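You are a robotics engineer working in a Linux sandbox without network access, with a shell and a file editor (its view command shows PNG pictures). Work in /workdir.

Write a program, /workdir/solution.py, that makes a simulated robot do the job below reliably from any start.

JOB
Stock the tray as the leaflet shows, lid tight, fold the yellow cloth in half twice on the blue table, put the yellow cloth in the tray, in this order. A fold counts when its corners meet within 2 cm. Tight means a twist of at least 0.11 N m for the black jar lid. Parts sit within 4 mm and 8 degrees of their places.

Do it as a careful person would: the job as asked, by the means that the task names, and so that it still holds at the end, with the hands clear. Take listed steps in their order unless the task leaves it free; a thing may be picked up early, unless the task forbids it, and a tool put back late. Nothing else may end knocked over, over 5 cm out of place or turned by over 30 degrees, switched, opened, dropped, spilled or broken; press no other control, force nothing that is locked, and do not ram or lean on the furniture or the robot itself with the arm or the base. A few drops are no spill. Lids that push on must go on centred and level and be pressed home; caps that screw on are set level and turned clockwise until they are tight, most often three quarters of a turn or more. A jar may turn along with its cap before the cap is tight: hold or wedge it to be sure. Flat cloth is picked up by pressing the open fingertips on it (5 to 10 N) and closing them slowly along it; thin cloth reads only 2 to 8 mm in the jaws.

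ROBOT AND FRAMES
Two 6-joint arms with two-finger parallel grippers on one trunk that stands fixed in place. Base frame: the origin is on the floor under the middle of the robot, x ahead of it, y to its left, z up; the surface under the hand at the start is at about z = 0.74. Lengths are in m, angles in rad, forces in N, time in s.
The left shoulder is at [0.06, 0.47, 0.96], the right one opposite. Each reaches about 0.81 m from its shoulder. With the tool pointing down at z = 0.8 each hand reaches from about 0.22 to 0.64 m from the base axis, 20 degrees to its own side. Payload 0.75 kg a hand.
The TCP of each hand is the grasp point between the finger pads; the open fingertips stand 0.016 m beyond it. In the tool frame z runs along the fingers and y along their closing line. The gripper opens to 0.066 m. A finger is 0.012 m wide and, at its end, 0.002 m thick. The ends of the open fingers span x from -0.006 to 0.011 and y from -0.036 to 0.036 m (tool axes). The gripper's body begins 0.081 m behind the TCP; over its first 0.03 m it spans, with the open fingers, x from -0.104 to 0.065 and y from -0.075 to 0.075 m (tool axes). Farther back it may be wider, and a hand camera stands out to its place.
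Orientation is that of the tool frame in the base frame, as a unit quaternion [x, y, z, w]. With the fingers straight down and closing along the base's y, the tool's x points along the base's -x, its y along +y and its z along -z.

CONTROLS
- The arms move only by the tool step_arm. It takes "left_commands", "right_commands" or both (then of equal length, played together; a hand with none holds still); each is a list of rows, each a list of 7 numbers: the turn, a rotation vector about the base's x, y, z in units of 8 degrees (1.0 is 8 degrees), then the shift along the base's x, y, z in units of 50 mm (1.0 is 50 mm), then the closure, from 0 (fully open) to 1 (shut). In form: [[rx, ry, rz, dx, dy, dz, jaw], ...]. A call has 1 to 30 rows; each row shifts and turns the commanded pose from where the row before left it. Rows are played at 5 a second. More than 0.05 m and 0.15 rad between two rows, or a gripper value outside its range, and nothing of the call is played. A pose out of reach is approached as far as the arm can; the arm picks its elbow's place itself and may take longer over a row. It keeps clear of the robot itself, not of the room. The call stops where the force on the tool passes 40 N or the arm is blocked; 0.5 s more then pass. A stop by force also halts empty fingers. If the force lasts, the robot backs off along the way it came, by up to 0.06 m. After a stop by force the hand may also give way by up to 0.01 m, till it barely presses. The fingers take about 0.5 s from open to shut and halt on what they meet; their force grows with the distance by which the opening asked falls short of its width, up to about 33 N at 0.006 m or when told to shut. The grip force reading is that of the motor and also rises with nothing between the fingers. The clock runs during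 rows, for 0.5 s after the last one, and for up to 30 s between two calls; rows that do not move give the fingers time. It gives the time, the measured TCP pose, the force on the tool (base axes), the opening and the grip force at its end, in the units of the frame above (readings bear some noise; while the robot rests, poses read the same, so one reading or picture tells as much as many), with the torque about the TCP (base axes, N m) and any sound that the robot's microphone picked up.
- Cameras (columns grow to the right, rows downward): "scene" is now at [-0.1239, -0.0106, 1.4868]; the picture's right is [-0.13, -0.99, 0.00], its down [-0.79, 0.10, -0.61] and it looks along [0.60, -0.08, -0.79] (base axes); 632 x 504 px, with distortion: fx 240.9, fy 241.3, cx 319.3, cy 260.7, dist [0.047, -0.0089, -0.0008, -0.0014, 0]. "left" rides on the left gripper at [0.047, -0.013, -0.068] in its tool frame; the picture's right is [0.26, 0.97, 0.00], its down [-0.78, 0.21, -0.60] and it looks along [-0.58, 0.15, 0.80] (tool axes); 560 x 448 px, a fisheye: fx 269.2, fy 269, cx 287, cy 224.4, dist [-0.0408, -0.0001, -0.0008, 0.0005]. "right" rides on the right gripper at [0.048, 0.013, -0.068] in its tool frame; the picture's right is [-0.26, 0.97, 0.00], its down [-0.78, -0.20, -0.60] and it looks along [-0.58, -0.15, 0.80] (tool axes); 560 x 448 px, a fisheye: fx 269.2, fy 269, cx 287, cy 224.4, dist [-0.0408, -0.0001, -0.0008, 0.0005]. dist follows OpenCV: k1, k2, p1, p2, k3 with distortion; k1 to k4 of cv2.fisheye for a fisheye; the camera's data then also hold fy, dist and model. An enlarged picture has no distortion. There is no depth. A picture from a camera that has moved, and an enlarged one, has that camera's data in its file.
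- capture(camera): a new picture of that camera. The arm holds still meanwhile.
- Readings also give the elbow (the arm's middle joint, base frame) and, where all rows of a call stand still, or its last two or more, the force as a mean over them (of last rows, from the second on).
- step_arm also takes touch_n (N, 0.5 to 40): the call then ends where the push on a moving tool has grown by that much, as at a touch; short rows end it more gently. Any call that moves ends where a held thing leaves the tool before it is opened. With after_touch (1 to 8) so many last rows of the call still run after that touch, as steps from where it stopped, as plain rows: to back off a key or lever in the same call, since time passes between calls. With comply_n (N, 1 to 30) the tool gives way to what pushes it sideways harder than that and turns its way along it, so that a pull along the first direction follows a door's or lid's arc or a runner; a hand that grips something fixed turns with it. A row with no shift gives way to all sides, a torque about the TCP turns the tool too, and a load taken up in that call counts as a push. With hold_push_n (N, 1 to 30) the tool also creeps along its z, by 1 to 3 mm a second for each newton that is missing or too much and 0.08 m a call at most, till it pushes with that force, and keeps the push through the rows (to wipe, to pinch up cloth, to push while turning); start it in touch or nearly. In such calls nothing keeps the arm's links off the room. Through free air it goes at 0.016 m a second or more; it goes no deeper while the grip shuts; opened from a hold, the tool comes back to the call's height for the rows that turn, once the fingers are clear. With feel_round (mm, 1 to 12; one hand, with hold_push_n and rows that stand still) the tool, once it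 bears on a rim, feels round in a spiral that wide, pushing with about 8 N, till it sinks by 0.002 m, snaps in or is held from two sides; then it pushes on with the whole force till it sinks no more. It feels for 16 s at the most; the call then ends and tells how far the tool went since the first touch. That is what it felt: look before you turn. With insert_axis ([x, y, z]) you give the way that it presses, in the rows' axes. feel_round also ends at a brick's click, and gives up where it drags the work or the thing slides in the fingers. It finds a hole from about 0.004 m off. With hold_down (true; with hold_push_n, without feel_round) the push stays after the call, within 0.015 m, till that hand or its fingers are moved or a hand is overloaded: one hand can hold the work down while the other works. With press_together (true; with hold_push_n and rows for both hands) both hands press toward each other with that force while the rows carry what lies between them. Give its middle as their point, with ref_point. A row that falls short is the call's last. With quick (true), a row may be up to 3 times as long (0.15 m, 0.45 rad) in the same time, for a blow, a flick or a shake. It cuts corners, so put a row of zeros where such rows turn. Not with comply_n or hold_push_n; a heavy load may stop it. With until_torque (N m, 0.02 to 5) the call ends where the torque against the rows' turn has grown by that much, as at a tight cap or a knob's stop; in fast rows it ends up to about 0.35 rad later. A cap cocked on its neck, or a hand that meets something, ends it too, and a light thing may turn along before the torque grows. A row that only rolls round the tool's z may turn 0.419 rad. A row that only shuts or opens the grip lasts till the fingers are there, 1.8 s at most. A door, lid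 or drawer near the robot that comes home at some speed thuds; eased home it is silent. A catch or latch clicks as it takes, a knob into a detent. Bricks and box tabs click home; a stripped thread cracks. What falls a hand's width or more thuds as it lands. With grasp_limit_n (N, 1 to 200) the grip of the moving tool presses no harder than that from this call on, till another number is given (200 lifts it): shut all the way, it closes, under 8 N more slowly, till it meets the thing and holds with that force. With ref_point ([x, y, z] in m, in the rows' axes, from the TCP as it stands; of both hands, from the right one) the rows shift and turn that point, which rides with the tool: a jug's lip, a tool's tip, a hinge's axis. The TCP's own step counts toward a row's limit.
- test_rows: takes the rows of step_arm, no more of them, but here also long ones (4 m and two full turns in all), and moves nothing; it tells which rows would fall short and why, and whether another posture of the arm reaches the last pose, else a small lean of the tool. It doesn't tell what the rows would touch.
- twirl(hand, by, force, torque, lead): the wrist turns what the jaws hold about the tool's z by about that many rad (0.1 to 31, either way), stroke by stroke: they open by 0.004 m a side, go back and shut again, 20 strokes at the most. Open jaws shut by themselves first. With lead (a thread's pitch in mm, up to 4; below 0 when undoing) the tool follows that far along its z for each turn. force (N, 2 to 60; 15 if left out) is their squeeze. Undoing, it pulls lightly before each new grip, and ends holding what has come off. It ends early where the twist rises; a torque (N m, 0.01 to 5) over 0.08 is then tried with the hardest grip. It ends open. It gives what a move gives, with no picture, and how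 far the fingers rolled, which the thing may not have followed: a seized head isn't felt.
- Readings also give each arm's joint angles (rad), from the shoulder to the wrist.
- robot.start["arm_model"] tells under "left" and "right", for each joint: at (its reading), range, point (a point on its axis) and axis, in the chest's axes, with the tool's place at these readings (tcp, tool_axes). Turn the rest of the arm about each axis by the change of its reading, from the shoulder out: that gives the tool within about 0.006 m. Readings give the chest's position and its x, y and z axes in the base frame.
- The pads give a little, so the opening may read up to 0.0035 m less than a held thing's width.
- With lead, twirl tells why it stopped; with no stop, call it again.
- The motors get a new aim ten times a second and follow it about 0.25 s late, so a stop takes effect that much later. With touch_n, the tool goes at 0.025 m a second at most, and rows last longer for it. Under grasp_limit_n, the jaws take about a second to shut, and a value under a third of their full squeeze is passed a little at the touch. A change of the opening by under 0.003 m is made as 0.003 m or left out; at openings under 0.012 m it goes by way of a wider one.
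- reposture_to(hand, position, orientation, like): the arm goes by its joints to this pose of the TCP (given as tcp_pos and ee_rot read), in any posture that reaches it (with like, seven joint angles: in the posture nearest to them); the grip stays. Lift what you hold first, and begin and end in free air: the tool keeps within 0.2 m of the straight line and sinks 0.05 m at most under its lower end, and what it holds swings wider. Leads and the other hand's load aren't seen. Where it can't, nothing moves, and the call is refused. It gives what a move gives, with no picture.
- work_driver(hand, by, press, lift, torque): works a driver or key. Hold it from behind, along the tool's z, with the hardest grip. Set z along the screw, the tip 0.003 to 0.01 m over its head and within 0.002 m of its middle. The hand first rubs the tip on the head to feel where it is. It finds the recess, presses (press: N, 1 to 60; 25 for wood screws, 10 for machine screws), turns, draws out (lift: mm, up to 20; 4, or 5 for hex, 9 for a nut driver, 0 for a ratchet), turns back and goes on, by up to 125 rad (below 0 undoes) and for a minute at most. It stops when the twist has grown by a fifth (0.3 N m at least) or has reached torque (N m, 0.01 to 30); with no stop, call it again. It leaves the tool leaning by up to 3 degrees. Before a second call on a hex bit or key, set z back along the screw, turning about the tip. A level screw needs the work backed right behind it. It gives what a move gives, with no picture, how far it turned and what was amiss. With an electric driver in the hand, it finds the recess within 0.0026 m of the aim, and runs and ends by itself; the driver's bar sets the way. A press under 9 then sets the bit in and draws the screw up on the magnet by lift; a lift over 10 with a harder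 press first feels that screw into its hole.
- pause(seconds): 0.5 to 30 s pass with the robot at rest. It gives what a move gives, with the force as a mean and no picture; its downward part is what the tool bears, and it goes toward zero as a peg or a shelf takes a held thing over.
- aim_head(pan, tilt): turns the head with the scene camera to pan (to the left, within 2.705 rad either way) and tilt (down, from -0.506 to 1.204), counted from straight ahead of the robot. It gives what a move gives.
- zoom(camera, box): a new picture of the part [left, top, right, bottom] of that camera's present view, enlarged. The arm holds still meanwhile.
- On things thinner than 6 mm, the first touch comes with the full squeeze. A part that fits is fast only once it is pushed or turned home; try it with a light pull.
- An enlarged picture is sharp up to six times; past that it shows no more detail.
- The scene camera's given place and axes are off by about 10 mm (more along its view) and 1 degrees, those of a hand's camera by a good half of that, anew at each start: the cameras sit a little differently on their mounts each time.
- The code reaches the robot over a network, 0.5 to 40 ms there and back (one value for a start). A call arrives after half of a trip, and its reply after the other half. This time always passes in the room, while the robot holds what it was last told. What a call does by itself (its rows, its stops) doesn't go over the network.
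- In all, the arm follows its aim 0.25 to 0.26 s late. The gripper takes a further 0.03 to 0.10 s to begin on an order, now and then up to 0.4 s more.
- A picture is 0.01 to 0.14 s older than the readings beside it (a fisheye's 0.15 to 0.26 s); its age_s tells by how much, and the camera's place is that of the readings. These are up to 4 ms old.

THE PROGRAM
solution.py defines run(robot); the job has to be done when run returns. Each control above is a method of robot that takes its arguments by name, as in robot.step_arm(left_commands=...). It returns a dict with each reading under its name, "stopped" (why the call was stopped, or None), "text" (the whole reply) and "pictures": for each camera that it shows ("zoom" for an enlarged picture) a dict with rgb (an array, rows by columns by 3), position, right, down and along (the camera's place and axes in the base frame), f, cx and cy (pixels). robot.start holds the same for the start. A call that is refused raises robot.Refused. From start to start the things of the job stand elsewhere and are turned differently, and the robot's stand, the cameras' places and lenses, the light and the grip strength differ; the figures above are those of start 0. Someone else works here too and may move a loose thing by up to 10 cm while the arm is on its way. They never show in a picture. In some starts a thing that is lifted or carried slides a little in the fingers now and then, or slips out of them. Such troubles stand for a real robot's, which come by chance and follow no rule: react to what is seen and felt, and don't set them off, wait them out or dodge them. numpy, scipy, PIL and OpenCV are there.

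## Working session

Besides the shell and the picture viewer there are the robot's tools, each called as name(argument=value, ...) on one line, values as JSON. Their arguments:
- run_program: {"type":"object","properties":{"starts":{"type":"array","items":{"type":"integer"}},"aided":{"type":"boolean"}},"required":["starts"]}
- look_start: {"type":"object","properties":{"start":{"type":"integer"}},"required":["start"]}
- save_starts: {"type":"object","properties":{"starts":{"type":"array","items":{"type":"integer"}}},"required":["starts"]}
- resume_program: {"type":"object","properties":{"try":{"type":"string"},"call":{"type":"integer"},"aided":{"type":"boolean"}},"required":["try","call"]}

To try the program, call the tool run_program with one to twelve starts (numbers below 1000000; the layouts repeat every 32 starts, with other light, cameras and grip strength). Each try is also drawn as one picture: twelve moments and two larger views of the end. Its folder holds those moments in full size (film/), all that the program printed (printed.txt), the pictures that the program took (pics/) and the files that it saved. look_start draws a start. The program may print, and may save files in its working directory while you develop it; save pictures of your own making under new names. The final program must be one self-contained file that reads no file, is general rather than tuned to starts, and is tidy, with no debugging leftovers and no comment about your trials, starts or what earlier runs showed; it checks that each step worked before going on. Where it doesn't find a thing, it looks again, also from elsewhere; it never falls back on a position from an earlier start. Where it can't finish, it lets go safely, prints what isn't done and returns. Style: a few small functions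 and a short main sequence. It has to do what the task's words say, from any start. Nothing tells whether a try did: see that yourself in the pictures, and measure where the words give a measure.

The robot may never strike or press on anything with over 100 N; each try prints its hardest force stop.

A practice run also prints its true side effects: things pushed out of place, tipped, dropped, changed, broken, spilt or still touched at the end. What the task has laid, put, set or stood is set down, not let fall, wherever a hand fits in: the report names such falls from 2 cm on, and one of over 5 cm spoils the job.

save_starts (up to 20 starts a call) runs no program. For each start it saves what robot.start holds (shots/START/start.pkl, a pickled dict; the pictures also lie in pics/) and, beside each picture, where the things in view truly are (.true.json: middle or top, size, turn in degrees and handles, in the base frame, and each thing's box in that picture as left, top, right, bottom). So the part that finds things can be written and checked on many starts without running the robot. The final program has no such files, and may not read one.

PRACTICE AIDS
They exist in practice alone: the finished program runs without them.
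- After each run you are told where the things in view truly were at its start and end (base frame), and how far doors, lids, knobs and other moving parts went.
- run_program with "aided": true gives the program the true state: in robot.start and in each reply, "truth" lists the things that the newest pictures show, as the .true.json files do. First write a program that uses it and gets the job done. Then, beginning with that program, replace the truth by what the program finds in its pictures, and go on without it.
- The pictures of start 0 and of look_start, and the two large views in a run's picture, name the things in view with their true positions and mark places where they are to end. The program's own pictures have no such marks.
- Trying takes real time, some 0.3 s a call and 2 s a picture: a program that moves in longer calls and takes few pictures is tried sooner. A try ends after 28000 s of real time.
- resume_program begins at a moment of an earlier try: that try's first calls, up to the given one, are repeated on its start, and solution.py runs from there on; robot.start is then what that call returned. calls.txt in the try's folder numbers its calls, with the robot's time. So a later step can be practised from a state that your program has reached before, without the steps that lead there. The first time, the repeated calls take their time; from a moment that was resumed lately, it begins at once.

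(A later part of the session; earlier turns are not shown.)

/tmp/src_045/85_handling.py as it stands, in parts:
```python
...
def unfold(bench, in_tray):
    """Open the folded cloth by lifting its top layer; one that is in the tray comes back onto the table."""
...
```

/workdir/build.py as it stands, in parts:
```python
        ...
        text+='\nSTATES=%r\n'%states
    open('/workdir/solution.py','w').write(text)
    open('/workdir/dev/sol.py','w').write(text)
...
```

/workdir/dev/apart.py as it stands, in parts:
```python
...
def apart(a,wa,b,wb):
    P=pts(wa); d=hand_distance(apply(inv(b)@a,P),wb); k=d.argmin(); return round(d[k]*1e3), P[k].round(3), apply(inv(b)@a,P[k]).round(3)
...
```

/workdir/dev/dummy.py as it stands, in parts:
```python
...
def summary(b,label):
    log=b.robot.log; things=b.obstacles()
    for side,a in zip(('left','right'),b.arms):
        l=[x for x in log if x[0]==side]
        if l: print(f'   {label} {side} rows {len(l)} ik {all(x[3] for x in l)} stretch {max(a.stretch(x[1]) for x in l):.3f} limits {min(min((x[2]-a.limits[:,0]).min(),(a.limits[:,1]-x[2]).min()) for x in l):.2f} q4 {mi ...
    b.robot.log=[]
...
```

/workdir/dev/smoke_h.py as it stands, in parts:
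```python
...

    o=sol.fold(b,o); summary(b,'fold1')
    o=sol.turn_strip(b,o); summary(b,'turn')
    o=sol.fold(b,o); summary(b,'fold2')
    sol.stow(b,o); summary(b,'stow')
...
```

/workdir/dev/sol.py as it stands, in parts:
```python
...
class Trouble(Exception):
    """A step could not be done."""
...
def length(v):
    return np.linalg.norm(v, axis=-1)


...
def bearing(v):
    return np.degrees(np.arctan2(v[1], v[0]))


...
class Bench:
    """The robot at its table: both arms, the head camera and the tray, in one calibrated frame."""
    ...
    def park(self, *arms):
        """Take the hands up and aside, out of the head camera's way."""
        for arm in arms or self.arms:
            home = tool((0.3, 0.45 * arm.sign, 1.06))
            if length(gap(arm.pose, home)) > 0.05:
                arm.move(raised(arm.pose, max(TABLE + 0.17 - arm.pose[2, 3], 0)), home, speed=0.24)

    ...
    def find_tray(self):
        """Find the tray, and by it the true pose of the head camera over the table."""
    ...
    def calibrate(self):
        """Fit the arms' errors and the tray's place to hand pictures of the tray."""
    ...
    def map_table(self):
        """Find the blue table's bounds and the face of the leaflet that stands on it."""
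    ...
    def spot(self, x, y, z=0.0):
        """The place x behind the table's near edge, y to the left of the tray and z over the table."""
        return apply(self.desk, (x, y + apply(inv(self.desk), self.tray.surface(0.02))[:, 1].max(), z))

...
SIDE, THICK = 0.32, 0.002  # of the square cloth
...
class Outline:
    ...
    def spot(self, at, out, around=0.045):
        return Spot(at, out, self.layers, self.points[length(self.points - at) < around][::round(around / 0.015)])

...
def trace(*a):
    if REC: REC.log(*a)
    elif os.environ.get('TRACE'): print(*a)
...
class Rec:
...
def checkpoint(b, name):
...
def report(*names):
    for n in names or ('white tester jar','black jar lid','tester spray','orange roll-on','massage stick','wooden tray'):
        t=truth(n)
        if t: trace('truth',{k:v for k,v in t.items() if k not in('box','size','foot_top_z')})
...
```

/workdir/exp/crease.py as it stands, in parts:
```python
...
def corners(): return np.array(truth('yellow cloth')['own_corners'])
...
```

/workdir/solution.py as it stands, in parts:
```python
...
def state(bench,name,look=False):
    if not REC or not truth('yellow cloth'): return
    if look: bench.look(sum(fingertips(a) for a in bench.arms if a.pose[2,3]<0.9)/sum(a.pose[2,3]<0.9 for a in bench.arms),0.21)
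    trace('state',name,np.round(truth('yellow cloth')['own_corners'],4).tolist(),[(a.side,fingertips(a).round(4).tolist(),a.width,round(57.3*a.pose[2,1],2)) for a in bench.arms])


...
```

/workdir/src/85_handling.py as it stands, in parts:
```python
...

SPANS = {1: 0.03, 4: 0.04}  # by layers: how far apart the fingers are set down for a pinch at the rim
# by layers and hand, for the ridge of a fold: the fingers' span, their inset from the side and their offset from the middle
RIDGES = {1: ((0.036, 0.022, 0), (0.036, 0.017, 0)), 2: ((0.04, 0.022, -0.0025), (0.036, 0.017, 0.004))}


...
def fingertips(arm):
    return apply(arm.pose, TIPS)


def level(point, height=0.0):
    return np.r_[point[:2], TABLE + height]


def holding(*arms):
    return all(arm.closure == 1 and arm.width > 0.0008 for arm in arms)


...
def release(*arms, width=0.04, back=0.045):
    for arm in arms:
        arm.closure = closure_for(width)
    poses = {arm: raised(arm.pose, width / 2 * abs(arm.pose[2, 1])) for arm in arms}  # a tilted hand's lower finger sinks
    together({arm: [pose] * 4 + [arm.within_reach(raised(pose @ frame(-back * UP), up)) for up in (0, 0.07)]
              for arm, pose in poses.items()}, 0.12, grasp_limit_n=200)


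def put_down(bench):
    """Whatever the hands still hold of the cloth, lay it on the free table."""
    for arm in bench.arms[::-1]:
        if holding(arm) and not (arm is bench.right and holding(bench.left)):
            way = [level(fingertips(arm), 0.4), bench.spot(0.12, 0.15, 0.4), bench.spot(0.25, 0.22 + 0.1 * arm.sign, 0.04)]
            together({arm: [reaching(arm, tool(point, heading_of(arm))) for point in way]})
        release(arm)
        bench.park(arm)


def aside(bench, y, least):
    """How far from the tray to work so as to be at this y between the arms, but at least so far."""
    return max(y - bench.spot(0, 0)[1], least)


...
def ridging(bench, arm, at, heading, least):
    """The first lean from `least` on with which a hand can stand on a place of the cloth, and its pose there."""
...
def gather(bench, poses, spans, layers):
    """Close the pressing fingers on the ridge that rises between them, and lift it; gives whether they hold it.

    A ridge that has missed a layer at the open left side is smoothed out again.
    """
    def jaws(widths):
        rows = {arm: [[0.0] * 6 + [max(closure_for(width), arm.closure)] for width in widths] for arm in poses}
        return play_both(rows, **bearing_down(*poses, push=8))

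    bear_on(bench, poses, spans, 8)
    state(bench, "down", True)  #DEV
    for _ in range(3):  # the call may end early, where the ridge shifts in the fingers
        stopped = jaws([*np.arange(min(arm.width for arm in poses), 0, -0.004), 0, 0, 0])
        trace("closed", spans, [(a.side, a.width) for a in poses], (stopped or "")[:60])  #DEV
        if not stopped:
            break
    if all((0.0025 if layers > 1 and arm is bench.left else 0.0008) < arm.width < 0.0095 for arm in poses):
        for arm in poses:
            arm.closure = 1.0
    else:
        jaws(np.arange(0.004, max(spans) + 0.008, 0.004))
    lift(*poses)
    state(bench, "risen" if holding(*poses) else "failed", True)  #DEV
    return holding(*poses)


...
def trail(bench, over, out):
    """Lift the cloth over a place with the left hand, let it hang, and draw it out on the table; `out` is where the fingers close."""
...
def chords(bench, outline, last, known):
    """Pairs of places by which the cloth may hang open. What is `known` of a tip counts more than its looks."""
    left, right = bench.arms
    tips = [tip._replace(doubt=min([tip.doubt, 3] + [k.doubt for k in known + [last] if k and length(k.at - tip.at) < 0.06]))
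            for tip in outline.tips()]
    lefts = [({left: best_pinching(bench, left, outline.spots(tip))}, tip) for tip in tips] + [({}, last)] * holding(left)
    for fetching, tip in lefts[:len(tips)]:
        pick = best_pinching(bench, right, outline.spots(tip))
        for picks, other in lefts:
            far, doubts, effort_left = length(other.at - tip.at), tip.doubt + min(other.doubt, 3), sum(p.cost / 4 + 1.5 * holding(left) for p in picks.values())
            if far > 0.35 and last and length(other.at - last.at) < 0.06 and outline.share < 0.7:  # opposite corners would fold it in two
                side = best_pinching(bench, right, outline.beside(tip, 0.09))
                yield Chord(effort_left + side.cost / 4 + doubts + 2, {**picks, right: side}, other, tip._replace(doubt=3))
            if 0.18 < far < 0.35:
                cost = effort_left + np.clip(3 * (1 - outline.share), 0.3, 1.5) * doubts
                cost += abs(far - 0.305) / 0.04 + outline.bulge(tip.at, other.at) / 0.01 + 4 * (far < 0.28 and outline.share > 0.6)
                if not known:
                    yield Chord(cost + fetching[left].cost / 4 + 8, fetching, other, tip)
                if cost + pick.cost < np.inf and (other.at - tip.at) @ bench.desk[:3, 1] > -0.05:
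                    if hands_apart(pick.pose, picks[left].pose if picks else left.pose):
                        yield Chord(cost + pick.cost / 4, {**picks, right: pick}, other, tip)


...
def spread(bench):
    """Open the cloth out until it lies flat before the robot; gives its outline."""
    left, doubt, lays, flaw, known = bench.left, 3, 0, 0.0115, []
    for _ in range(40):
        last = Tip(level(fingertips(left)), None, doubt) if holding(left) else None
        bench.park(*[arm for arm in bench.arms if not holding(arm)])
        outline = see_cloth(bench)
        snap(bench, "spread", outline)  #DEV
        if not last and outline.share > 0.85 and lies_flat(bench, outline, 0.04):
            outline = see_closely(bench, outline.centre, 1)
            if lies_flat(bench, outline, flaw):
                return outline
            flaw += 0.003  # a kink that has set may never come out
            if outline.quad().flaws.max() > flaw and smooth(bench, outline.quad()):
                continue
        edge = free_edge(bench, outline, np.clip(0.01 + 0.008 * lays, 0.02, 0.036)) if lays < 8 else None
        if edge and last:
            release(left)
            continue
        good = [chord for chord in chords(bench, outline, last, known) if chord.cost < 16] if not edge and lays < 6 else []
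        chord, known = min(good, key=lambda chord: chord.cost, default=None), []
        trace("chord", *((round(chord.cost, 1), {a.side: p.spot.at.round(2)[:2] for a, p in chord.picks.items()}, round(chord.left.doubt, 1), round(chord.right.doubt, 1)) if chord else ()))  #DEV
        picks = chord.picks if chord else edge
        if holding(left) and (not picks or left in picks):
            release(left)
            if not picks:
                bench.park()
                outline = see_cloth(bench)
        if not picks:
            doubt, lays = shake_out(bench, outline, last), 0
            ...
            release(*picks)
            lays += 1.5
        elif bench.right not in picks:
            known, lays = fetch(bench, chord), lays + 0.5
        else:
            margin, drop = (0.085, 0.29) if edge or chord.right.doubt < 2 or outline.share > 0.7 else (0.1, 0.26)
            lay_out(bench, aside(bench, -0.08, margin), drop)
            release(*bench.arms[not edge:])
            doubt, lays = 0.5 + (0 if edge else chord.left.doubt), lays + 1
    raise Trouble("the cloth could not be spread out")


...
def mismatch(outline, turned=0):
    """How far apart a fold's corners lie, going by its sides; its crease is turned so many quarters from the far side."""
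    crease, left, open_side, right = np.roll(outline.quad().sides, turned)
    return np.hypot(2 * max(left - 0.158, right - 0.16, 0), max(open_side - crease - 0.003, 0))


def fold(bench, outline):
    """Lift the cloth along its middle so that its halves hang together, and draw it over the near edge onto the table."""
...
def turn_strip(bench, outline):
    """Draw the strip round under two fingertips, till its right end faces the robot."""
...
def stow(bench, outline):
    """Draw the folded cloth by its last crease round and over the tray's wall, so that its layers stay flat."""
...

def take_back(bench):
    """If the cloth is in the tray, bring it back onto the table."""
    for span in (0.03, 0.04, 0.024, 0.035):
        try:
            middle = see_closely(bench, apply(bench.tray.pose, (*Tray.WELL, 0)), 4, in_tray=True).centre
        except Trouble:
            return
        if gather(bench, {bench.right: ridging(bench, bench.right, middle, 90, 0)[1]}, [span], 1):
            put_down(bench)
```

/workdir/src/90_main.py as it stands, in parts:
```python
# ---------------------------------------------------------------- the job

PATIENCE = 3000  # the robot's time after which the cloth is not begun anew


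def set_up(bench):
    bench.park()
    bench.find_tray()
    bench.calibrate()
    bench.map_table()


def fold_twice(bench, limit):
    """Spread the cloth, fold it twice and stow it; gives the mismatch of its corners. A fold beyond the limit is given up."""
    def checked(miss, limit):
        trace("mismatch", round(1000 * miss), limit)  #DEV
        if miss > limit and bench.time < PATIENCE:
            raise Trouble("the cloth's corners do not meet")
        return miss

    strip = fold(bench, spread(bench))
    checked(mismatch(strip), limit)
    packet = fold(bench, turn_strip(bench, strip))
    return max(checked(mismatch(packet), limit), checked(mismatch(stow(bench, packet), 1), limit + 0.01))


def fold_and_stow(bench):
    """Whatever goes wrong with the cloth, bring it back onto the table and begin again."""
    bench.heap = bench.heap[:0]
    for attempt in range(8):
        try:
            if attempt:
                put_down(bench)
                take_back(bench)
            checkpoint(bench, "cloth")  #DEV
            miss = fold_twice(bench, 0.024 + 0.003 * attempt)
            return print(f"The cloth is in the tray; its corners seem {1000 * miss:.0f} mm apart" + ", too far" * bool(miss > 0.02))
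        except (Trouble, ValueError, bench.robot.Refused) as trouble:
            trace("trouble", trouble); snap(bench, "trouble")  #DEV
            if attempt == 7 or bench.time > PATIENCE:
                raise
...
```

```bash
cd /workdir; rm -rf /tmp/src_047; cp -r src /tmp/src_047; python3 - <<'E'
import re
p='src/85_handling.py'; t=open(p).read()
def sub(a,b):
    global t
    assert t.count(a)==1,(t.count(a),a); t=t.replace(a,b)
sub('''SPANS = {1: 0.03''','''PATIENCE = 1230  # the robot's time after which a fold is not opened again; spreading ends a quarter later
SPANS = {1: 0.03''')
sub('''RIDGES = {1: ((0.036, 0.022, 0), (0.036, 0.017, 0)), 2: ((0.04, 0.022, -0.0025), (0.036, 0.017, 0.004))}
''','''RIDGES = {1: ((0.036, 0.022, -0.002), (0.036, 0.017, -0.002)), 2: ((0.037, 0.022, -0.003), (0.036, 0.017, -0.002))}
''')
sub('''            way = [level(fingertips(arm), 0.4), bench.spot(0.12, 0.15, 0.4), bench.spot(0.25, 0.22 + 0.1 * arm.sign, 0.04)]
''','''            way = [level(fingertips(arm), 0.4), bench.spot(0.16, 0.16, 0.4), bench.spot(0.16, aside(bench, 0.1, 0.2), 0.05)]
''')
sub('''    A ridge that has missed a layer at the open left side is smoothed out again.
''','''    A ridge that is too thin or too thick to hold both layers at the open left side is smoothed out again.
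''')
sub('''    if all((0.0025 if layers > 1 and arm is bench.left else 0.0008) < arm.width < 0.0095 for arm in poses):
''','''    if all(0.0008 < arm.width < 0.0095 for arm in poses) and (layers == 1 or 0.0025 < bench.left.width < 0.0058):
''')
sub('''            far, doubts, effort_left = length(other.at - tip.at), tip.doubt + min(other.doubt, 3), sum(p.cost / 4 + 1.5 * holding(left) for p in picks.values())
            if far > 0.35 and last and length(other.at - last.at) < 0.06 and outline.share < 0.7:  # opposite corners would fold it in two
''','''            far, doubts = length(other.at - tip.at), tip.doubt + min(other.doubt, 3)
            effort_left = picks[left].cost / 4 + 1.5 * holding(left) if picks else 0
            opposite = far > 0.35 and last and length(other.at - last.at) < 0.06 and outline.share < 0.7
            if opposite:  # hung from opposite corners, the cloth would fold in two
''')
sub('''    for _ in range(40):
        last = Tip''','''    while bench.time < 1.25 * PATIENCE:
        last = Tip''')
sub('''if lays < 8 else None
''','''if lays < 10 else None
''')
sub('''        good = [chord for chord in chords(bench, outline, last, known) if chord.cost < 16] if not edge and lays < 6 else []
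        chord, known = min(good, key=lambda chord: chord.cost, default=None), []
''','''        choices = chords(bench, outline, last, known) if not edge and lays < 6 and outline.share > 0.25 else []
        chord, known = min((chord for chord in choices if chord.cost < 16), key=lambda chord: chord.cost, default=None), []
''')
sub('''            doubt, lays = 0.5 + (0 if edge else chord.left.doubt), lays + 1
''','''            doubt, lays = 0.5 + (0 if edge else chord.left.doubt), lays + (1.5 if chord and outline.share > 0.7 else 1)
''')
sub('''    """How far apart a fold's corners lie, going by its sides; its crease is turned so many quarters from the far side."""
    crease, left, open_side, right = np.roll(outline.quad().sides, turned)
    return np.hypot(2 * max(left - 0.158, right - 0.16, 0), max(open_side - crease - 0.003, 0))
''','''    """How far apart a fold's corners seem to lie: layers that miss each other lengthen its sides and blunt its open corners.

    Its crease is turned so many quarters from the far side.
    """
    quad = outline.quad()
    sides, flaws = np.roll([quad.sides, quad.flaws], turned, 1)
    excess = np.abs(sides - SIDE * np.tile([2 / outline.layers, 0.5], 2) + 0.005).max() - 0.005
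    return 0.012 + (excess + flaws[1:3 if outline.layers == 2 else 2].max()) / 2
''')
sub('''def take_back(bench):''','''def unfold(bench, outline):
    """Open a folded cloth again: trail it out by its top layer, taken near an open corner."""
    arm, quad = bench.left, outline.quad()
    corner = outline.points[length(outline.points - quad.corners[1]).argmin()]
    _, pose = ridging(bench, arm, corner + quad.pose[:3, :3] @ (0.04, -0.04, 0), bearing(quad.pose[:3, 1]), 0)
    if any(gather(bench, {arm: pose}, [span], 1) for span in (0.028, 0.034, 0.024)):
        trail(bench, outline.centre, quad.pose[:3, 0])


def take_back(bench):''')
open(p,'w').write(t)
open('src/90_main.py','w').write('''
# ---------------------------------------------------------------- the job

def set_up(bench):
    bench.park()
    bench.find_tray()
    bench.calibrate()
    bench.map_table()


def fold_twice(bench, limit):
    """Spread the cloth and fold it twice; gives its outline, or None after opening a fold that missed by over the limit."""
    outline = spread(bench)
    for name in "first", "second":
        outline = fold(bench, outline if name == "first" else turn_strip(bench, outline))
        print(f"The corners of the {name} fold seem about {1000 * mismatch(outline):.0f} mm apart.")
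        if mismatch(outline) > limit and bench.time < PATIENCE:
            return unfold(bench, outline)
    return outline


def fold_and_stow(bench):
    """Fold the cloth and put it in the tray. While there is time, begin again whenever that goes wrong."""
    bench.heap = bench.heap[:0]
    for attempt in range(12):
        limit = 0.0205 + 0.0003 * attempt ** 2
        try:
            checkpoint(bench, "cloth")  #DEV
            if (folded := fold_twice(bench, limit)) is None:
                continue
            if mismatch(stow(bench, folded), 1) > limit + 0.012 and bench.time < PATIENCE:
                raise Trouble("the cloth came undone on its way into the tray")
            return print("The cloth is in the tray." + " Not done: its corners may be over 2 cm apart." * bool(mismatch(folded) > 0.0205))
        except (Trouble, ValueError, bench.robot.Refused) as trouble:
            if bench.time > PATIENCE:
                raise
            print(f"Beginning the cloth again: {trouble}.")
            put_down(bench)
            take_back(bench)
    raise Trouble("the cloth could not be folded")


def run(robot):
    robot = Rec(robot)  #DEV
    bench = Bench(robot)
    jar, lid, *others = bench.parts
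    steps = [("find the tray", set_up), ("stock the jar", stock, jar), ("set its lid on", stock, lid), ("tighten the lid", tighten, lid),
             *[("stock the " + part.name, stock, part) for part in others], ("fold the cloth and put it in the tray", fold_and_stow)]
    while steps:
        _, step, *things = steps[0]
        try:
            step(bench, *things)
        except (Trouble, ValueError, robot.Refused) as trouble:
            print(f"Stopped: {trouble}. Not done: " + "; ".join(name for name, *_ in steps))
            return put_down(bench)
        trace("done", steps[0][0]); report() if "stick" in steps[0][0] else 0; checkpoint(bench, "step")  #DEV
        steps.pop(0)
''')
E
cat src/40_tray.py src/50_parts.py; cat dev/dummy.py
```

```text
# ---------------------------------------------------------------- the tray

class Tray:
    """The tray's shape: origin under its middle, the rack of holes towards +x."""

    HALF, HEIGHT, RACK = np.array([0.154, 0.12]), 0.03, 0.086
    WELL, FLOOR = np.array([-0.034, 0.0]), 0.006  # middle and height of the open compartment's floor
    HOLES = {"jar": (0.080, 0.023), "spray": (0.010, 0.016), "roll-on": (-0.043, 0.0108), "stick": (-0.092, 0.0089)}

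    def __init__(self, pose):
        self.pose = pose

    def hole(self, name):
        return apply(self.pose, (0.12, self.HOLES[name][0], self.HEIGHT))

    def edges(self, eye, reach):
        """Points, tangents, wood-side normals and pixel bias of the outline and, for a close fit, the rims."""
        parts, (x, y), rack = [], self.HALF, self.RACK

        def line(start, end, z, bias=0.0):
            points = np.linspace((*start, z), (*end, z), int(length(np.subtract(end, start)) / 0.006))[1:-1]
            inward = np.cross(UP, unit(points[-1] - points[0]))
            return points, np.tile(inward, (len(points), 1)), np.full(len(points), bias)

        corners = [(rack, -y), (x, -y), (x, y), (rack, y), (-x, y), (-x, -y), (rack, -y)]
        for i, ends in enumerate(zip(corners, corners[1:])):
            points, inward, bias = line(*ends, self.HEIGHT)
            ahead = (eye - points[0]) @ inward[0]
            if ahead < -0.01:
                parts.append((points * [1, 1, 0], 0 * inward + UP, bias))
            if i < 3 and (ahead > 0 or reach < 9):
                parts.append((points, inward, bias))
            elif ahead > 0.01:  # a wall with a rounded top
                outward = unit(np.cross(np.cross(inward[0], UP), eye - points[0]))
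                parts.append((points + 0.003 * (inward - UP + outward * np.sign(outward[2])), inward, bias))
        if reach < 9:
            parts.append(line((rack - 3e-4, y), (rack - 3e-4, -y), self.HEIGHT, 1.2))
            for centre, radius in self.HOLES.values():
                out = np.array([towards(a) for a in np.linspace(0, 360, int(radius * 1500), endpoint=False)])
                parts.append(((0.12, centre, self.HEIGHT) + radius * out, out, np.full(len(out), -0.3)))
        points, inward, bias, along = (np.concatenate(a) for a in zip(*[
            (p, n, b, np.gradient(p, axis=0)) for p, n, b in parts]))
        return points, unit(along), inward, bias

    @staticmethod
    def contrast(colours, edges, reach):
        red, blue = colours[..., 0], colours[..., 2]
        wood = red - 0.7 * blue if reach < 9 else 100 * (red - blue) / (red + blue + 20)
        return wood[:, 2:] - wood[:, :-2]

    def surface(self, step=0.007):
        points = plane_grid(-self.HALF, self.HALF + 1e-6, step, self.HEIGHT).reshape(-1, 3)
        points[np.abs(points[:, :2] - self.WELL).max(1) < 0.112, 2] = self.FLOOR
        return apply(self.pose, points)

    def covers(self, points, margin=0.0):
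        return np.all(np.abs(apply(inv(self.pose), points)[..., :2]) < self.HALF + margin, axis=-1)


def rough_tray(view):
    """Where the picture best shows a wooden rectangle with four dark holes on blue."""
    grid = plane_grid((0.1, -0.7), (0.9, 0.7), 0.003, TABLE + Tray.HEIGHT)
    rgb = sample(view.rgb, view.project(grid))
    wood = np.clip((rgb[..., 0] - rgb[..., 2]) / (rgb.sum(-1) + 10) * 6, -1, 1).astype(np.float32)
    dark = np.log(blur(rgb[..., 0], 6) + 5) - np.log(blur(rgb[..., 0], 1) + 5)
    patch = plane_grid((-0.21, -0.21), (0.2101, 0.2101), 0.003, 0)
    best = (-np.inf, None)
    for yaw in np.radians(np.arange(-45, 46, 3)):
        local = apply(frame(turn=-yaw * UP), patch)[..., :2]
        outside = (np.abs(local) - Tray.HALF).max(-1)
        outline = (outside < 0) * (outside > -0.03) / 1.0 - (outside > 0) * (outside < 0.03) / 1.0
        holes = sum(length(local - (0.12, y)) < radius for y, radius in Tray.HOLES.values()) / 1.0
        score = sum(cv2.matchTemplate(image, np.float32(mask / np.abs(mask).sum()), cv2.TM_CCORR)
                    for image, mask in ((wood, outline), (dark, holes)))
        i, j = np.unravel_index(score.argmax(), score.shape)
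        if score[i, j] > best[0]:
            best = (score[i, j], frame((*grid[i + 70, j + 70, :2], TABLE), yaw * UP))
    return best[1]


# ---------------------------------------------------------------- the parts

class Part:
    """A turned part: its outline from the foot to the top as (height, radius, colour from there on), in mm."""

    def __init__(self, name, grip, *outline):
        self.name, self.grip, self.pose = name, grip / 1000, None
        self.misses = []  # the hand's poses at which it has failed to take the part
        self.outline = np.array([point[:2] for point in outline]) / 1000
        self.colours = np.array([point[2] for point in outline[:-1]])
        self.normals = unit(np.diff(self.outline, axis=0))[:, ::-1] * [-1, 1]
        self.height, self.radius = self.outline.max(0)

    def girth(self, z):
        return np.interp(z, *self.outline[:self.outline[:, 0].argmax() + 1].T, left=0, right=0)

    def rings(self, step):
        """Height, radius, outward normal (up, out) and stretch number of rings all over the surface."""
        rings = []
        for i, (start, end) in enumerate(zip(self.outline, self.outline[1:])):
            count = int(length(end - start) / step) + 1
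            rings += [(*(start + (end - start) * (k + 0.5) / count), *self.normals[i], i) for k in range(count)]
        return np.array(rings).T

    def hides(self, points, eye):
        """Which of these points the part itself hides from the eye."""
        ray = points[:, None] + unit(eye - points)[:, None] * np.arange(0.002, 0.06, 0.002)[:, None]
        return ((length(ray[..., :2]) < self.girth(ray[..., 2]) - 5e-4) & (ray[..., 2] < self.outline[-1, 0])).any(1)

    def edges(self, eye, reach):
        """Points, tangents, inward normals and pixel bias of the outline and the borders between colours."""
        z, r, up, out, _ = self.rings(0.002)
        cosine = (out * r + up * (z - eye[2])) / (out * length(eye[:2]) + 1e-9)
        z, r, up, out, cosine = (a[np.abs(cosine) < 1] for a in (z, r, up, out, cosine))
        parts = []
        for side in (1, -1):
            angle = np.arctan2(eye[1], eye[0]) + side * np.arccos(cosine)
            parts.append((around(z, r, angle), around(out, -up, angle), -around(up, out, angle)))
        for i, (z, r) in enumerate(self.outline[1:-1]):
            angle = np.linspace(0, 2 * np.pi, int(r * 3000), endpoint=False)
            points, faces = around(z, r, angle), [around(*normal, angle) for normal in self.normals[i:i + 2]]
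            seen = [((eye - points) * face).sum(1) > 0 for face in faces]
            convex = np.linalg.det(self.normals[i:i + 2]) < 0
            use = (seen[0] != seen[1]) & convex | seen[0] & seen[1] & (self.colours[i] != self.colours[i + 1])
            parts.append((points[use], around(0, 1, angle + np.pi / 2)[use], -(faces[0] + faces[1])[use]))
        points, along, inward = (np.concatenate(a) for a in zip(*parts))
        shown = ~self.hides(points, eye)
        return points[shown], along[shown], inward[shown], np.zeros(shown.sum())

    @staticmethod
    def contrast(colours, edges, reach):
        root = 16 * np.sqrt(np.maximum(colours, 0))
        change = root[:, 2:] - root[:, :-2]
        return length(change - 0.5 * change.mean(-1, keepdims=True))

    def surface(self, step=0.005):
        """Points all over the part, their normals and their colours."""
        z, r, up, out, stretch = self.rings(step)[..., None]
        angle = np.linspace(0, 2 * np.pi, 14, endpoint=False)
        return (around(z, r, angle).reshape(-1, 3), around(up, out, angle).reshape(-1, 3),
                self.colours[stretch.astype(int)].repeat(len(angle)))

    def probes(self, eye):
        """For each colour, points that show it to the eye; for None, points just beside the part."""
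        points, normals, colours = self.surface()
        sight = unit(eye - points)
        shown = ((sight * normals).sum(1) > 0.2) & ~self.hides(points, eye)
        probes = {colour: points[shown & (colours == colour)] for colour in set(colours[shown])}
        rim, along, inward = self.edges(eye, 0)[:3]
        sight = unit(eye - rim)
        across = unit(np.cross(along, sight))
        beside = rim - 0.004 * across * np.sign((across * inward).sum(1))[:, None]
        return {**probes, None: beside[~self.hides(beside - 0.03 * sight, eye)]}

    def stance(self, heading=None):
        """Its pose on a level surface through the origin: upright, or lying with its top towards `heading`."""
        if heading is None:
            return np.eye(4)
        foot, top = self.outline[2:4, 1].max(), self.radius
        slope = np.arctan((top - foot) / self.height)
        return (frame(UP * (foot + top) / 2, np.radians(heading) * UP) @ frame(turn=(0, np.pi / 2 - slope, 0))
                @ frame(-UP * self.height / 2))

    def match(self, view, stance, places):
        """How well the picture shows the part in this stance at each of the places, from 0 to 1."""
        scores = {}
        for colour, points in self.probes(apply(inv(stance), view.eye - places.mean(0))).items():
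            points = apply(stance, points[::len(points) // 24 + 1])
            pixels = view.project(places[:, None] + points)
            if colour is not None:
                scores[colour] = (sample(view.likeness(colour), pixels) * view.contains(pixels)).mean(1)
            else:
                beside = 1 - np.max([sample(view.likeness(c), pixels) for c in set(self.colours)], 0).mean(1)
        return np.mean(np.sqrt(list(scores.values())), 0) ** 2 * beside

    def search(self, view, places):
        """Where on these places the picture shows the part, upright or lying; None if it does not."""
        coloured, found = np.max([blur(view.likeness(colour), 2) for colour in set(self.colours)], 0), []
        for stance in map(self.stance, [None, *range(0, 360 if self.height > self.radius else 0, 12)]):
            near = places[sample(coloured, view.project(places + apply(stance, UP * self.height / 2))) > 0.2]
            if len(near):
                scores = self.match(view, stance, near)
                found.append((scores.max() * (1 + stance[2, 2]), shifted(stance, near[scores.argmax()])))
        found = [pose for score, pose in sorted(found, key=lambda f: -f[0])[:5] if score > 0.2]
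        fits = [self.refine([view], pose) for pose in found]
        pose, share = max(fits, key=lambda f: f[1] + 0.05 * f[0][2, 2], default=(None, 0))
        trace("search", self.name, [(round(f[0][2, 2]), round(f[1], 2)) for f in fits], None if pose is None else pose[:3, 3])  #DEV
        return pose if share > 0.6 else None

    def refine(self, views, pose, spread=None, axes=np.eye(4), reach=0.005):
        """The pose fitted to the pictures' edges, and the share of them that match.

        It may shift and turn by about `spread` in the given axes; by default it stays on its surface.
        """
        spread = spread or [0.01, 0.01, 0.0007, 1e-3, 1e-3, 1e-3 if pose[2, 2] > 0.5 else 0.2]
        pivot = frame(apply(pose, UP * self.grip), turn_of(axes))

        def place(x):
            return [pivot @ frame(x[:3], x[3:]) @ inv(pivot) @ pose] * len(views)

        pixels = min(view.picture["f"] / length(view.eye - pivot[:3, 3]) for view in views) * reach
        x, shares = fit_shape(views, self, place, spread, reaches=np.maximum(pixels / np.array([1, 1, 2, 4, 8]), 2.5))
        return place(x)[0], shares.mean()


def around(z, r, angle):
    return np.stack(np.broadcast_arrays(r * np.cos(angle), r * np.sin(angle), z), -1)


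def make_parts():
    """The parts in the leaflet's order, each with the height at which it is gripped."""
    return [
        Part("jar", 33, (0, 0, "white"), (0, 22.2, "white"), (19.4, 22.3, "green"), (36.2, 22.3, "white"),
             (39, 22.2, "white"), (41.5, 19.1, "white"), (51, 19.1, "white"), (51, 16.5, "white"), (49.3, 16.5, "balm"),
             (49.3, 0)),
        Part("lid", 8, (0, 0, "black"), (0, 22.9, "black"), (14, 22.9, "black"), (14, 0)),
        Part("spray", 50, (0, 0, "brown"), (0, 13, "brown"), (1.4, 14.7, "brown"), (16.3, 14.9, "label"),
             (25.4, 14.9, "brown"), (35, 14.7, "brown"), (41, 11.5, "brown"), (44, 7, "brown"), (44.5, 10.2, "lime"),
             (56.5, 10.1, "lime"), (57, 8.3, "lime"), (76.8, 7.6, "lime"), (78, 6.5, "lime"), (78, 0)),
        Part("roll-on", 42, (0, 0, "brown"), (0, 9.4, "brown"), (1, 9.9, "brown"), (21.9, 10.1, "orange"),
             (46.1, 10.1, "brown"), (50.2, 10, "orange"), (68.5, 10, "orange"), (69.8, 9.1, "orange"), (69.8, 0)),
        Part("stick", 54, (0, 0, "wood"), (0, 6.2, "wood"), (3.3, 7.8, "wood"), (60, 7.9, "wood"), (66, 7.1, "wood"),
             (73, 10.7, "wood"), (82, 10.8, "wood"), (86.5, 7.5, "wood"), (88, 0))]


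"""kinematic stand-in for smoke tests of the motion code"""
import sys; sys.path.insert(0,'/workdir/dev')
from replay import *
class Dummy:
    class Refused(Exception): pass
    def __init__(s): s.log=[]
    def attach(s,b): s.b=b; s.cmd={a:a.chain(a.q)[0] for a in b.arms}; s.reply={**b.left.reply,**{k:v for k,v in b.right.reply.items() if k.startswith('right')}}; s.off={a:inv(a.chain(a.q)[0])@a.read_pose(a.reply) for a in b.arms}
    def step_arm(s,left_commands=None,right_commands=None,**kw):
        r=dict(s.reply); r['stopped']=None
        for a,rows in zip(s.b.arms,(left_commands,right_commands)):
            if rows is None: continue
            assert 0<len(rows)<=30
            q=np.array(r[a.side+'_joint angles'])[JOINTS]
            for row in rows:
                assert length(np.array(row[3:6]))<=1.001 and length(np.array(row[:3]))*8<=8.6, row
                s.cmd[a]=nudged(s.cmd[a],np.r_[np.array(row[3:6])*0.05,np.radians(8)*np.array(row[:3])])
                e=a.error; a.error=0*e; q,ok=a.joints_for(s.cmd[a],q); a.error=e
                s.log.append((a.side,a.pose_at(q),q,ok))
            p=a.chain(q)[0]@s.off[a]; full=np.zeros(7); full[JOINTS]=q
            r[a.side+'_joint angles']=full; r[a.side+'_tcp_pos']=p[:3,3]; r[a.side+'_ee_rot']=Rotation.from_matrix(p[:3,:3]).as_quat(); r[a.side+'_grip_width']=max(OPEN*(1-rows[-1][6]),0.003)
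        s.reply=r; return r
def bench_of(run,name='cloth'):
    d=Dummy(); b=restore(d,open(sorted(glob.glob(f'/workdir/runs/{run}/*_{name}.state'))[0],'rb').read()); d.attach(b); return b
def box(centre,dx,dy,layers):
    o=Outline.__new__(Outline); c=np.array([(1,1),(-1,1),(-1,-1),(1,-1),(1,1)])*[dx/2,dy/2]+centre[:2]
    p=np.concatenate([np.linspace(a,b,int(length(b-a)*1000),endpoint=False) for a,b in zip(c,c[1:])])
    o.points=np.c_[p,np.full(len(p),TABLE+THICK*layers)]; o.free=np.ones(len(p),bool); o.layers=layers; o.centre=o.points.mean(0); o.share=dx*dy/SIDE**2; return o
def summary(b,label):
    log=b.robot.log; things=b.obstacles()
    for side,a in zip(('left','right'),b.arms):
        l=[x for x in log if x[0]==side]
        if l: print(f'   {label} {side} rows {len(l)} ik {all(x[3] for x in l)} stretch {max(a.stretch(x[1]) for x in l):.3f} limits {min(min((x[2]-a.limits[:,0]).min(),(a.limits[:,1]-x[2]).min()) for x in l):.2f} q4 {min(x[2][4] for x in l):.2f} clear {min(clearance(x[1],0.03,things) for x in l):.3f} at {min(l,key=lambda x:clearance(x[1],0.03,things))[1][:3,3].round(3)}')
    b.robot.log=[]
if __name__=='__main__':
    def fake_pinch(bench,arm,pick,most=1):
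        if pick.cost==np.inf: print('   NO PICK',arm.side); return False
        bench.travel(arm,arm.within_reach(pick.pose@frame((0,0,-0.09)))); arm.move(pick.pose); arm.grip(0); arm.rise(0.008); return True
    sol.pinch=fake_pinch; sol.snap=lambda *a:None; sol.Arm.look=lambda *a:None; sol.cloth_truth=lambda *a:None
    for run in ('039_start67','039_start69','039_start87','039_start82'):
        b=bench_of(run); b.heap=b.heap[:0]; print(run,b.desk[:3,3],b.spot(0,0)); b.look=lambda *a:type('V',(),{'rgb':0})
        def see(bench,layers=1):
            if holding(b.left) and layers==2: return box(between(b)[:3,3]+(0.18,0.006,0),0.2,0.16,2)
            if holding(b.left):
                h=between(b)[:3,3]; see.last=h[:2]-(0.24,0); return box(h-(0.14,0,0),0.2,SIDE/layers,layers)
            if layers==4: return box(np.r_[0.41,b.spot(0.265,aside(b,0.02,0.13))[1:]],0.16,0.16,4)
            return box(see.last+(0.08,0),0.16,SIDE*2/layers,layers)
        sol.see_cloth=see
        flat=box(b.spot(0.22,0.22),SIDE,SIDE,1); sol.spread=lambda bench:free_edge(bench,flat)
        o=first_fold(b); summary(b,'fold1')
        turn_strip(b,o); summary(b,'turn')
        o=second_fold(b,box(b.spot(0.185,aside(b,0.02,0.13)),SIDE,0.16,2)); print('   tilts',[[round(np.degrees(np.arcsin(x[1][0,2]))) for x in b.robot.log if x[0]==s and x[1][2,3]<0.78 and x[1][0,3]>0.44][-1:] for s in('left','right')]); summary(b,'fold2')
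        stow(b,o); summary(b,'stow')
        lid=b.parts[1]; b.track_tray=lambda:None; sol.screw_down=lambda b,lid:print('   stroke',len(stroke(b,b.right,lid)),b.tray.pose[:3,3]) or True
        b.right.grip=lambda *a:0.008
        tighten(b,lid); summary(b,'lid')
```

```bash
cd /workdir; sed -i 's/2: ((0.037, 0.022, -0.003), (0.036, 0.017, -0.002))}/2: ((0.037, 0.022, -0.0025), (0.036, 0.017, -0.0015))}/' src/85_handling.py
cat > dev/lint.py <<'E'
import ast,builtins,re,collections,symtable
t=open('/workdir/solution.py').read(); tree=ast.parse(t)
top=symtable.symtable(t,'s','exec'); defined={s.get_name() for s in top.get_symbols() if s.is_assigned() or s.is_imported() or s.is_namespace()}
def walk(tab):
    for s in tab.get_symbols():
        if s.is_global() and s.is_referenced() and s.get_name() not in defined and not hasattr(builtins,s.get_name()): print('UNDEFINED',tab.get_name(),s.get_name())
    for c in tab.get_children(): walk(c)
walk(top)
words=collections.Counter(re.findall(r'[A-Za-z_]\w*',re.sub(r'#.*|"""(.|\n)*?"""','',t)))
for n in ast.walk(tree):
    if isinstance(n,(ast.FunctionDef,ast.ClassDef)) and words[n.name]<2 and not n.name.startswith('__'): print('unused',n.name)
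    if isinstance(n,ast.Attribute) and isinstance(n.ctx,ast.Store) and words[n.attr]<2: print('unused attr',n.attr)
    if isinstance(n,ast.FunctionDef):
        st=[m.id for m in ast.walk(n) if isinstance(m,ast.Name) and isinstance(m.ctx,ast.Store)]+[a.arg for a in n.args.args]
        ld={m.id for m in ast.walk(n) if isinstance(m,ast.Name) and isinstance(m.ctx,ast.Load)}
        u=set(st)-ld-{'_','self'}
        if u: print('unused local',n.name,u)
for d in defined:
    if words[d]<2: print('unused global',d)
L=t.splitlines(); print(len(L),'lines; over 132:',[(i+1,len(l)) for i,l in enumerate(L) if len(l)>132])
print([w for w in ('trace','snap','state(','truth','checkpoint','DEV','Rec','open(') if w in t])
E
python3 build.py && python3 dev/lint.py
python3 - <<'E'
import re
t=open('/workdir/dev/smoke_h.py').read()
t=t.replace("o=sol.fold(b,o); summary(b,'fold1')","o=sol.fold(b,o); summary(b,'fold1'); print('   est',sol.mismatch(o)); sol.unfold(b,o); summary(b,'unfold1'); sol.put_down(b); summary(b,'putL')").replace("o=sol.fold(b,o); summary(b,'fold2')","o=sol.fold(b,o); summary(b,'fold2'); print('   est',sol.mismatch(o),sol.mismatch(o,1)); sol.unfold(b,o); summary(b,'unfold2'); release(b.left); b.park(); summary(b,'rel')")
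open('/workdir/dev/smoke_u.py','w').write(t)
E
echo "" > exp/none.py; python3 build.py exp/none.py; python3 dev/smoke_u.py 2>&1 | grep -E "^0|est|unfold|put|take|Error|Trace|File" | cut -c1-170; python3 build.py
```

```text
unused local seated {'pose'}
unused local sweep {'stopped'}
unused local contrast {'edges'}
unused local edges {'reach'}
unused local contrast {'reach', 'edges'}
1882 lines; over 132: [(1433, 138), (1452, 137), (1599, 134), (1763, 136), (1775, 144), (1802, 143), (1803, 139), (1860, 138), (1873, 137), (1874, 133)]
['Rec']
043_start163 [ 0.2519 -0.0025  0.74  ] [ 0.2503 -0.1591  0.74  ]
   est 0.012000013261180708
   unfold1 left rows 92 ik True stretch 0.574 limits 0.19 q4 0.74 clear 0.059 at [0.32  0.184 0.806]
   putL left rows 49 ik True stretch 0.566 limits 0.32 q4 1.11 clear 0.091 at [0.568 0.235 0.828]
   putL right rows 13 ik True stretch 0.456 limits 0.28 q4 1.50 clear 0.254 at [ 0.296 -0.454  1.046]
   est 0.012000002289602548 0.012000004051661512
   unfold2 left rows 93 ik True stretch 0.574 limits 0.18 q4 0.84 clear 0.057 at [0.318 0.047 0.806]
   take left rows 52 ik True stretch 0.480 limits 0.17 q4 1.60 clear 0.273 at [0.304 0.449 1.057]
   take right rows 370 ik True stretch 0.575 limits 0.17 q4 0.79 clear 0.010 at [ 0.421 -0.281  0.772]
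045_start133 [0.25 0.   0.74] [ 0.25   -0.0612  0.74  ]
   est 0.012000004337452458
   unfold1 left rows 92 ik True stretch 0.573 limits 0.22 q4 0.59 clear 0.052 at [0.313 0.267 0.806]
   putL left rows 49 ik True stretch 0.570 limits 0.28 q4 1.01 clear 0.115 at [0.408 0.138 0.804]
   putL right rows 13 ik True stretch 0.453 limits 0.31 q4 1.47 clear 0.252 at [ 0.296 -0.453  1.043]
   est 0.012000004930920807 0.012000005009770894
   unfold2 left rows 92 ik True stretch 0.573 limits 0.22 q4 0.85 clear 0.056 at [0.317 0.112 0.794]
   take left rows 52 ik True stretch 0.480 limits 0.19 q4 1.58 clear 0.273 at [0.304 0.449 1.057]
   take right rows 370 ik True stretch 0.569 limits 0.16 q4 0.50 clear 0.010 at [ 0.419 -0.18   0.772]
045_start87 [ 0.2996 -0.0021  0.74  ] [ 0.2989 -0.1141  0.74  ]
   est 0.012000001146741674
   unfold1 left rows 91 ik True stretch 0.576 limits 0.15 q4 0.77 clear 0.055 at [0.616 0.278 0.779]
   putL left rows 48 ik True stretch 0.565 limits 0.29 q4 1.13 clear 0.075 at [0.615 0.278 0.828]
   putL right rows 13 ik True stretch 0.453 limits 0.32 q4 1.46 clear 0.253 at [ 0.295 -0.452  1.043]
   est 0.012000016496496811 0.012000014715598438
   unfold2 left rows 92 ik True stretch 0.588 limits 0.05 q4 0.90 clear 0.055 at [0.615 0.277 0.777]
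   take left rows 52 ik True stretch 0.480 limits 0.17 q4 1.60 clear 0.273 at [0.304 0.449 1.057]
   take right rows 373 ik True stretch 0.572 limits 0.14 q4 0.58 clear 0.009 at [ 0.467 -0.234  0.771]
043_start178 [0.25 0.   0.74] [ 0.25   -0.2144  0.74  ]
   est 0.012000001103151445
   unfold1 left rows 92 ik True stretch 0.576 limits 0.18 q4 0.71 clear 0.056 at [0.317 0.186 0.806]
   putL left rows 52 ik True stretch 0.564 limits 0.34 q4 0.98 clear 0.114 at [0.408 0.101 0.804]
   putL right rows 13 ik True stretch 0.455 limits 0.28 q4 1.50 clear 0.253 at [ 0.295 -0.454  1.046]
   est 0.011999999286398649 0.011999999701976821
   unfold2 left rows 94 ik True stretch 0.575 limits 0.17 q4 0.81 clear 0.059 at [0.319 0.045 0.793]
   take left rows 52 ik True stretch 0.480 limits 0.19 q4 1.58 clear 0.273 at [0.304 0.449 1.057]
   take right rows 370 ik True stretch 0.575 limits 0.17 q4 0.73 clear 0.010 at [ 0.414 -0.334  0.772]
045_start118 [0.3  0.   0.74] [ 0.3    -0.1603  0.74  ]
   est 0.012000006747719527
   unfold1 left rows 92 ik True stretch 0.578 limits 0.14 q4 0.65 clear 0.072 at [0.371 0.182 0.763]
   putL left rows 50 ik True stretch 0.571 limits 0.21 q4 1.04 clear 0.115 at [0.458 0.1   0.805]
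   putL right rows 13 ik True stretch 0.454 limits 0.27 q4 1.51 clear 0.255 at [ 0.295 -0.453  1.044]
   est 0.012000004829050033 0.012000003063327174
   unfold2 left rows 93 ik True stretch 0.589 limits 0.04 q4 0.64 clear 0.075 at [0.614 0.237 0.763]
   take left rows 52 ik True stretch 0.481 limits 0.20 q4 1.57 clear 0.274 at [0.304 0.449 1.058]
   take right rows 371 ik True stretch 0.572 limits 0.14 q4 0.62 clear 0.010 at [ 0.47  -0.28   0.773]
```

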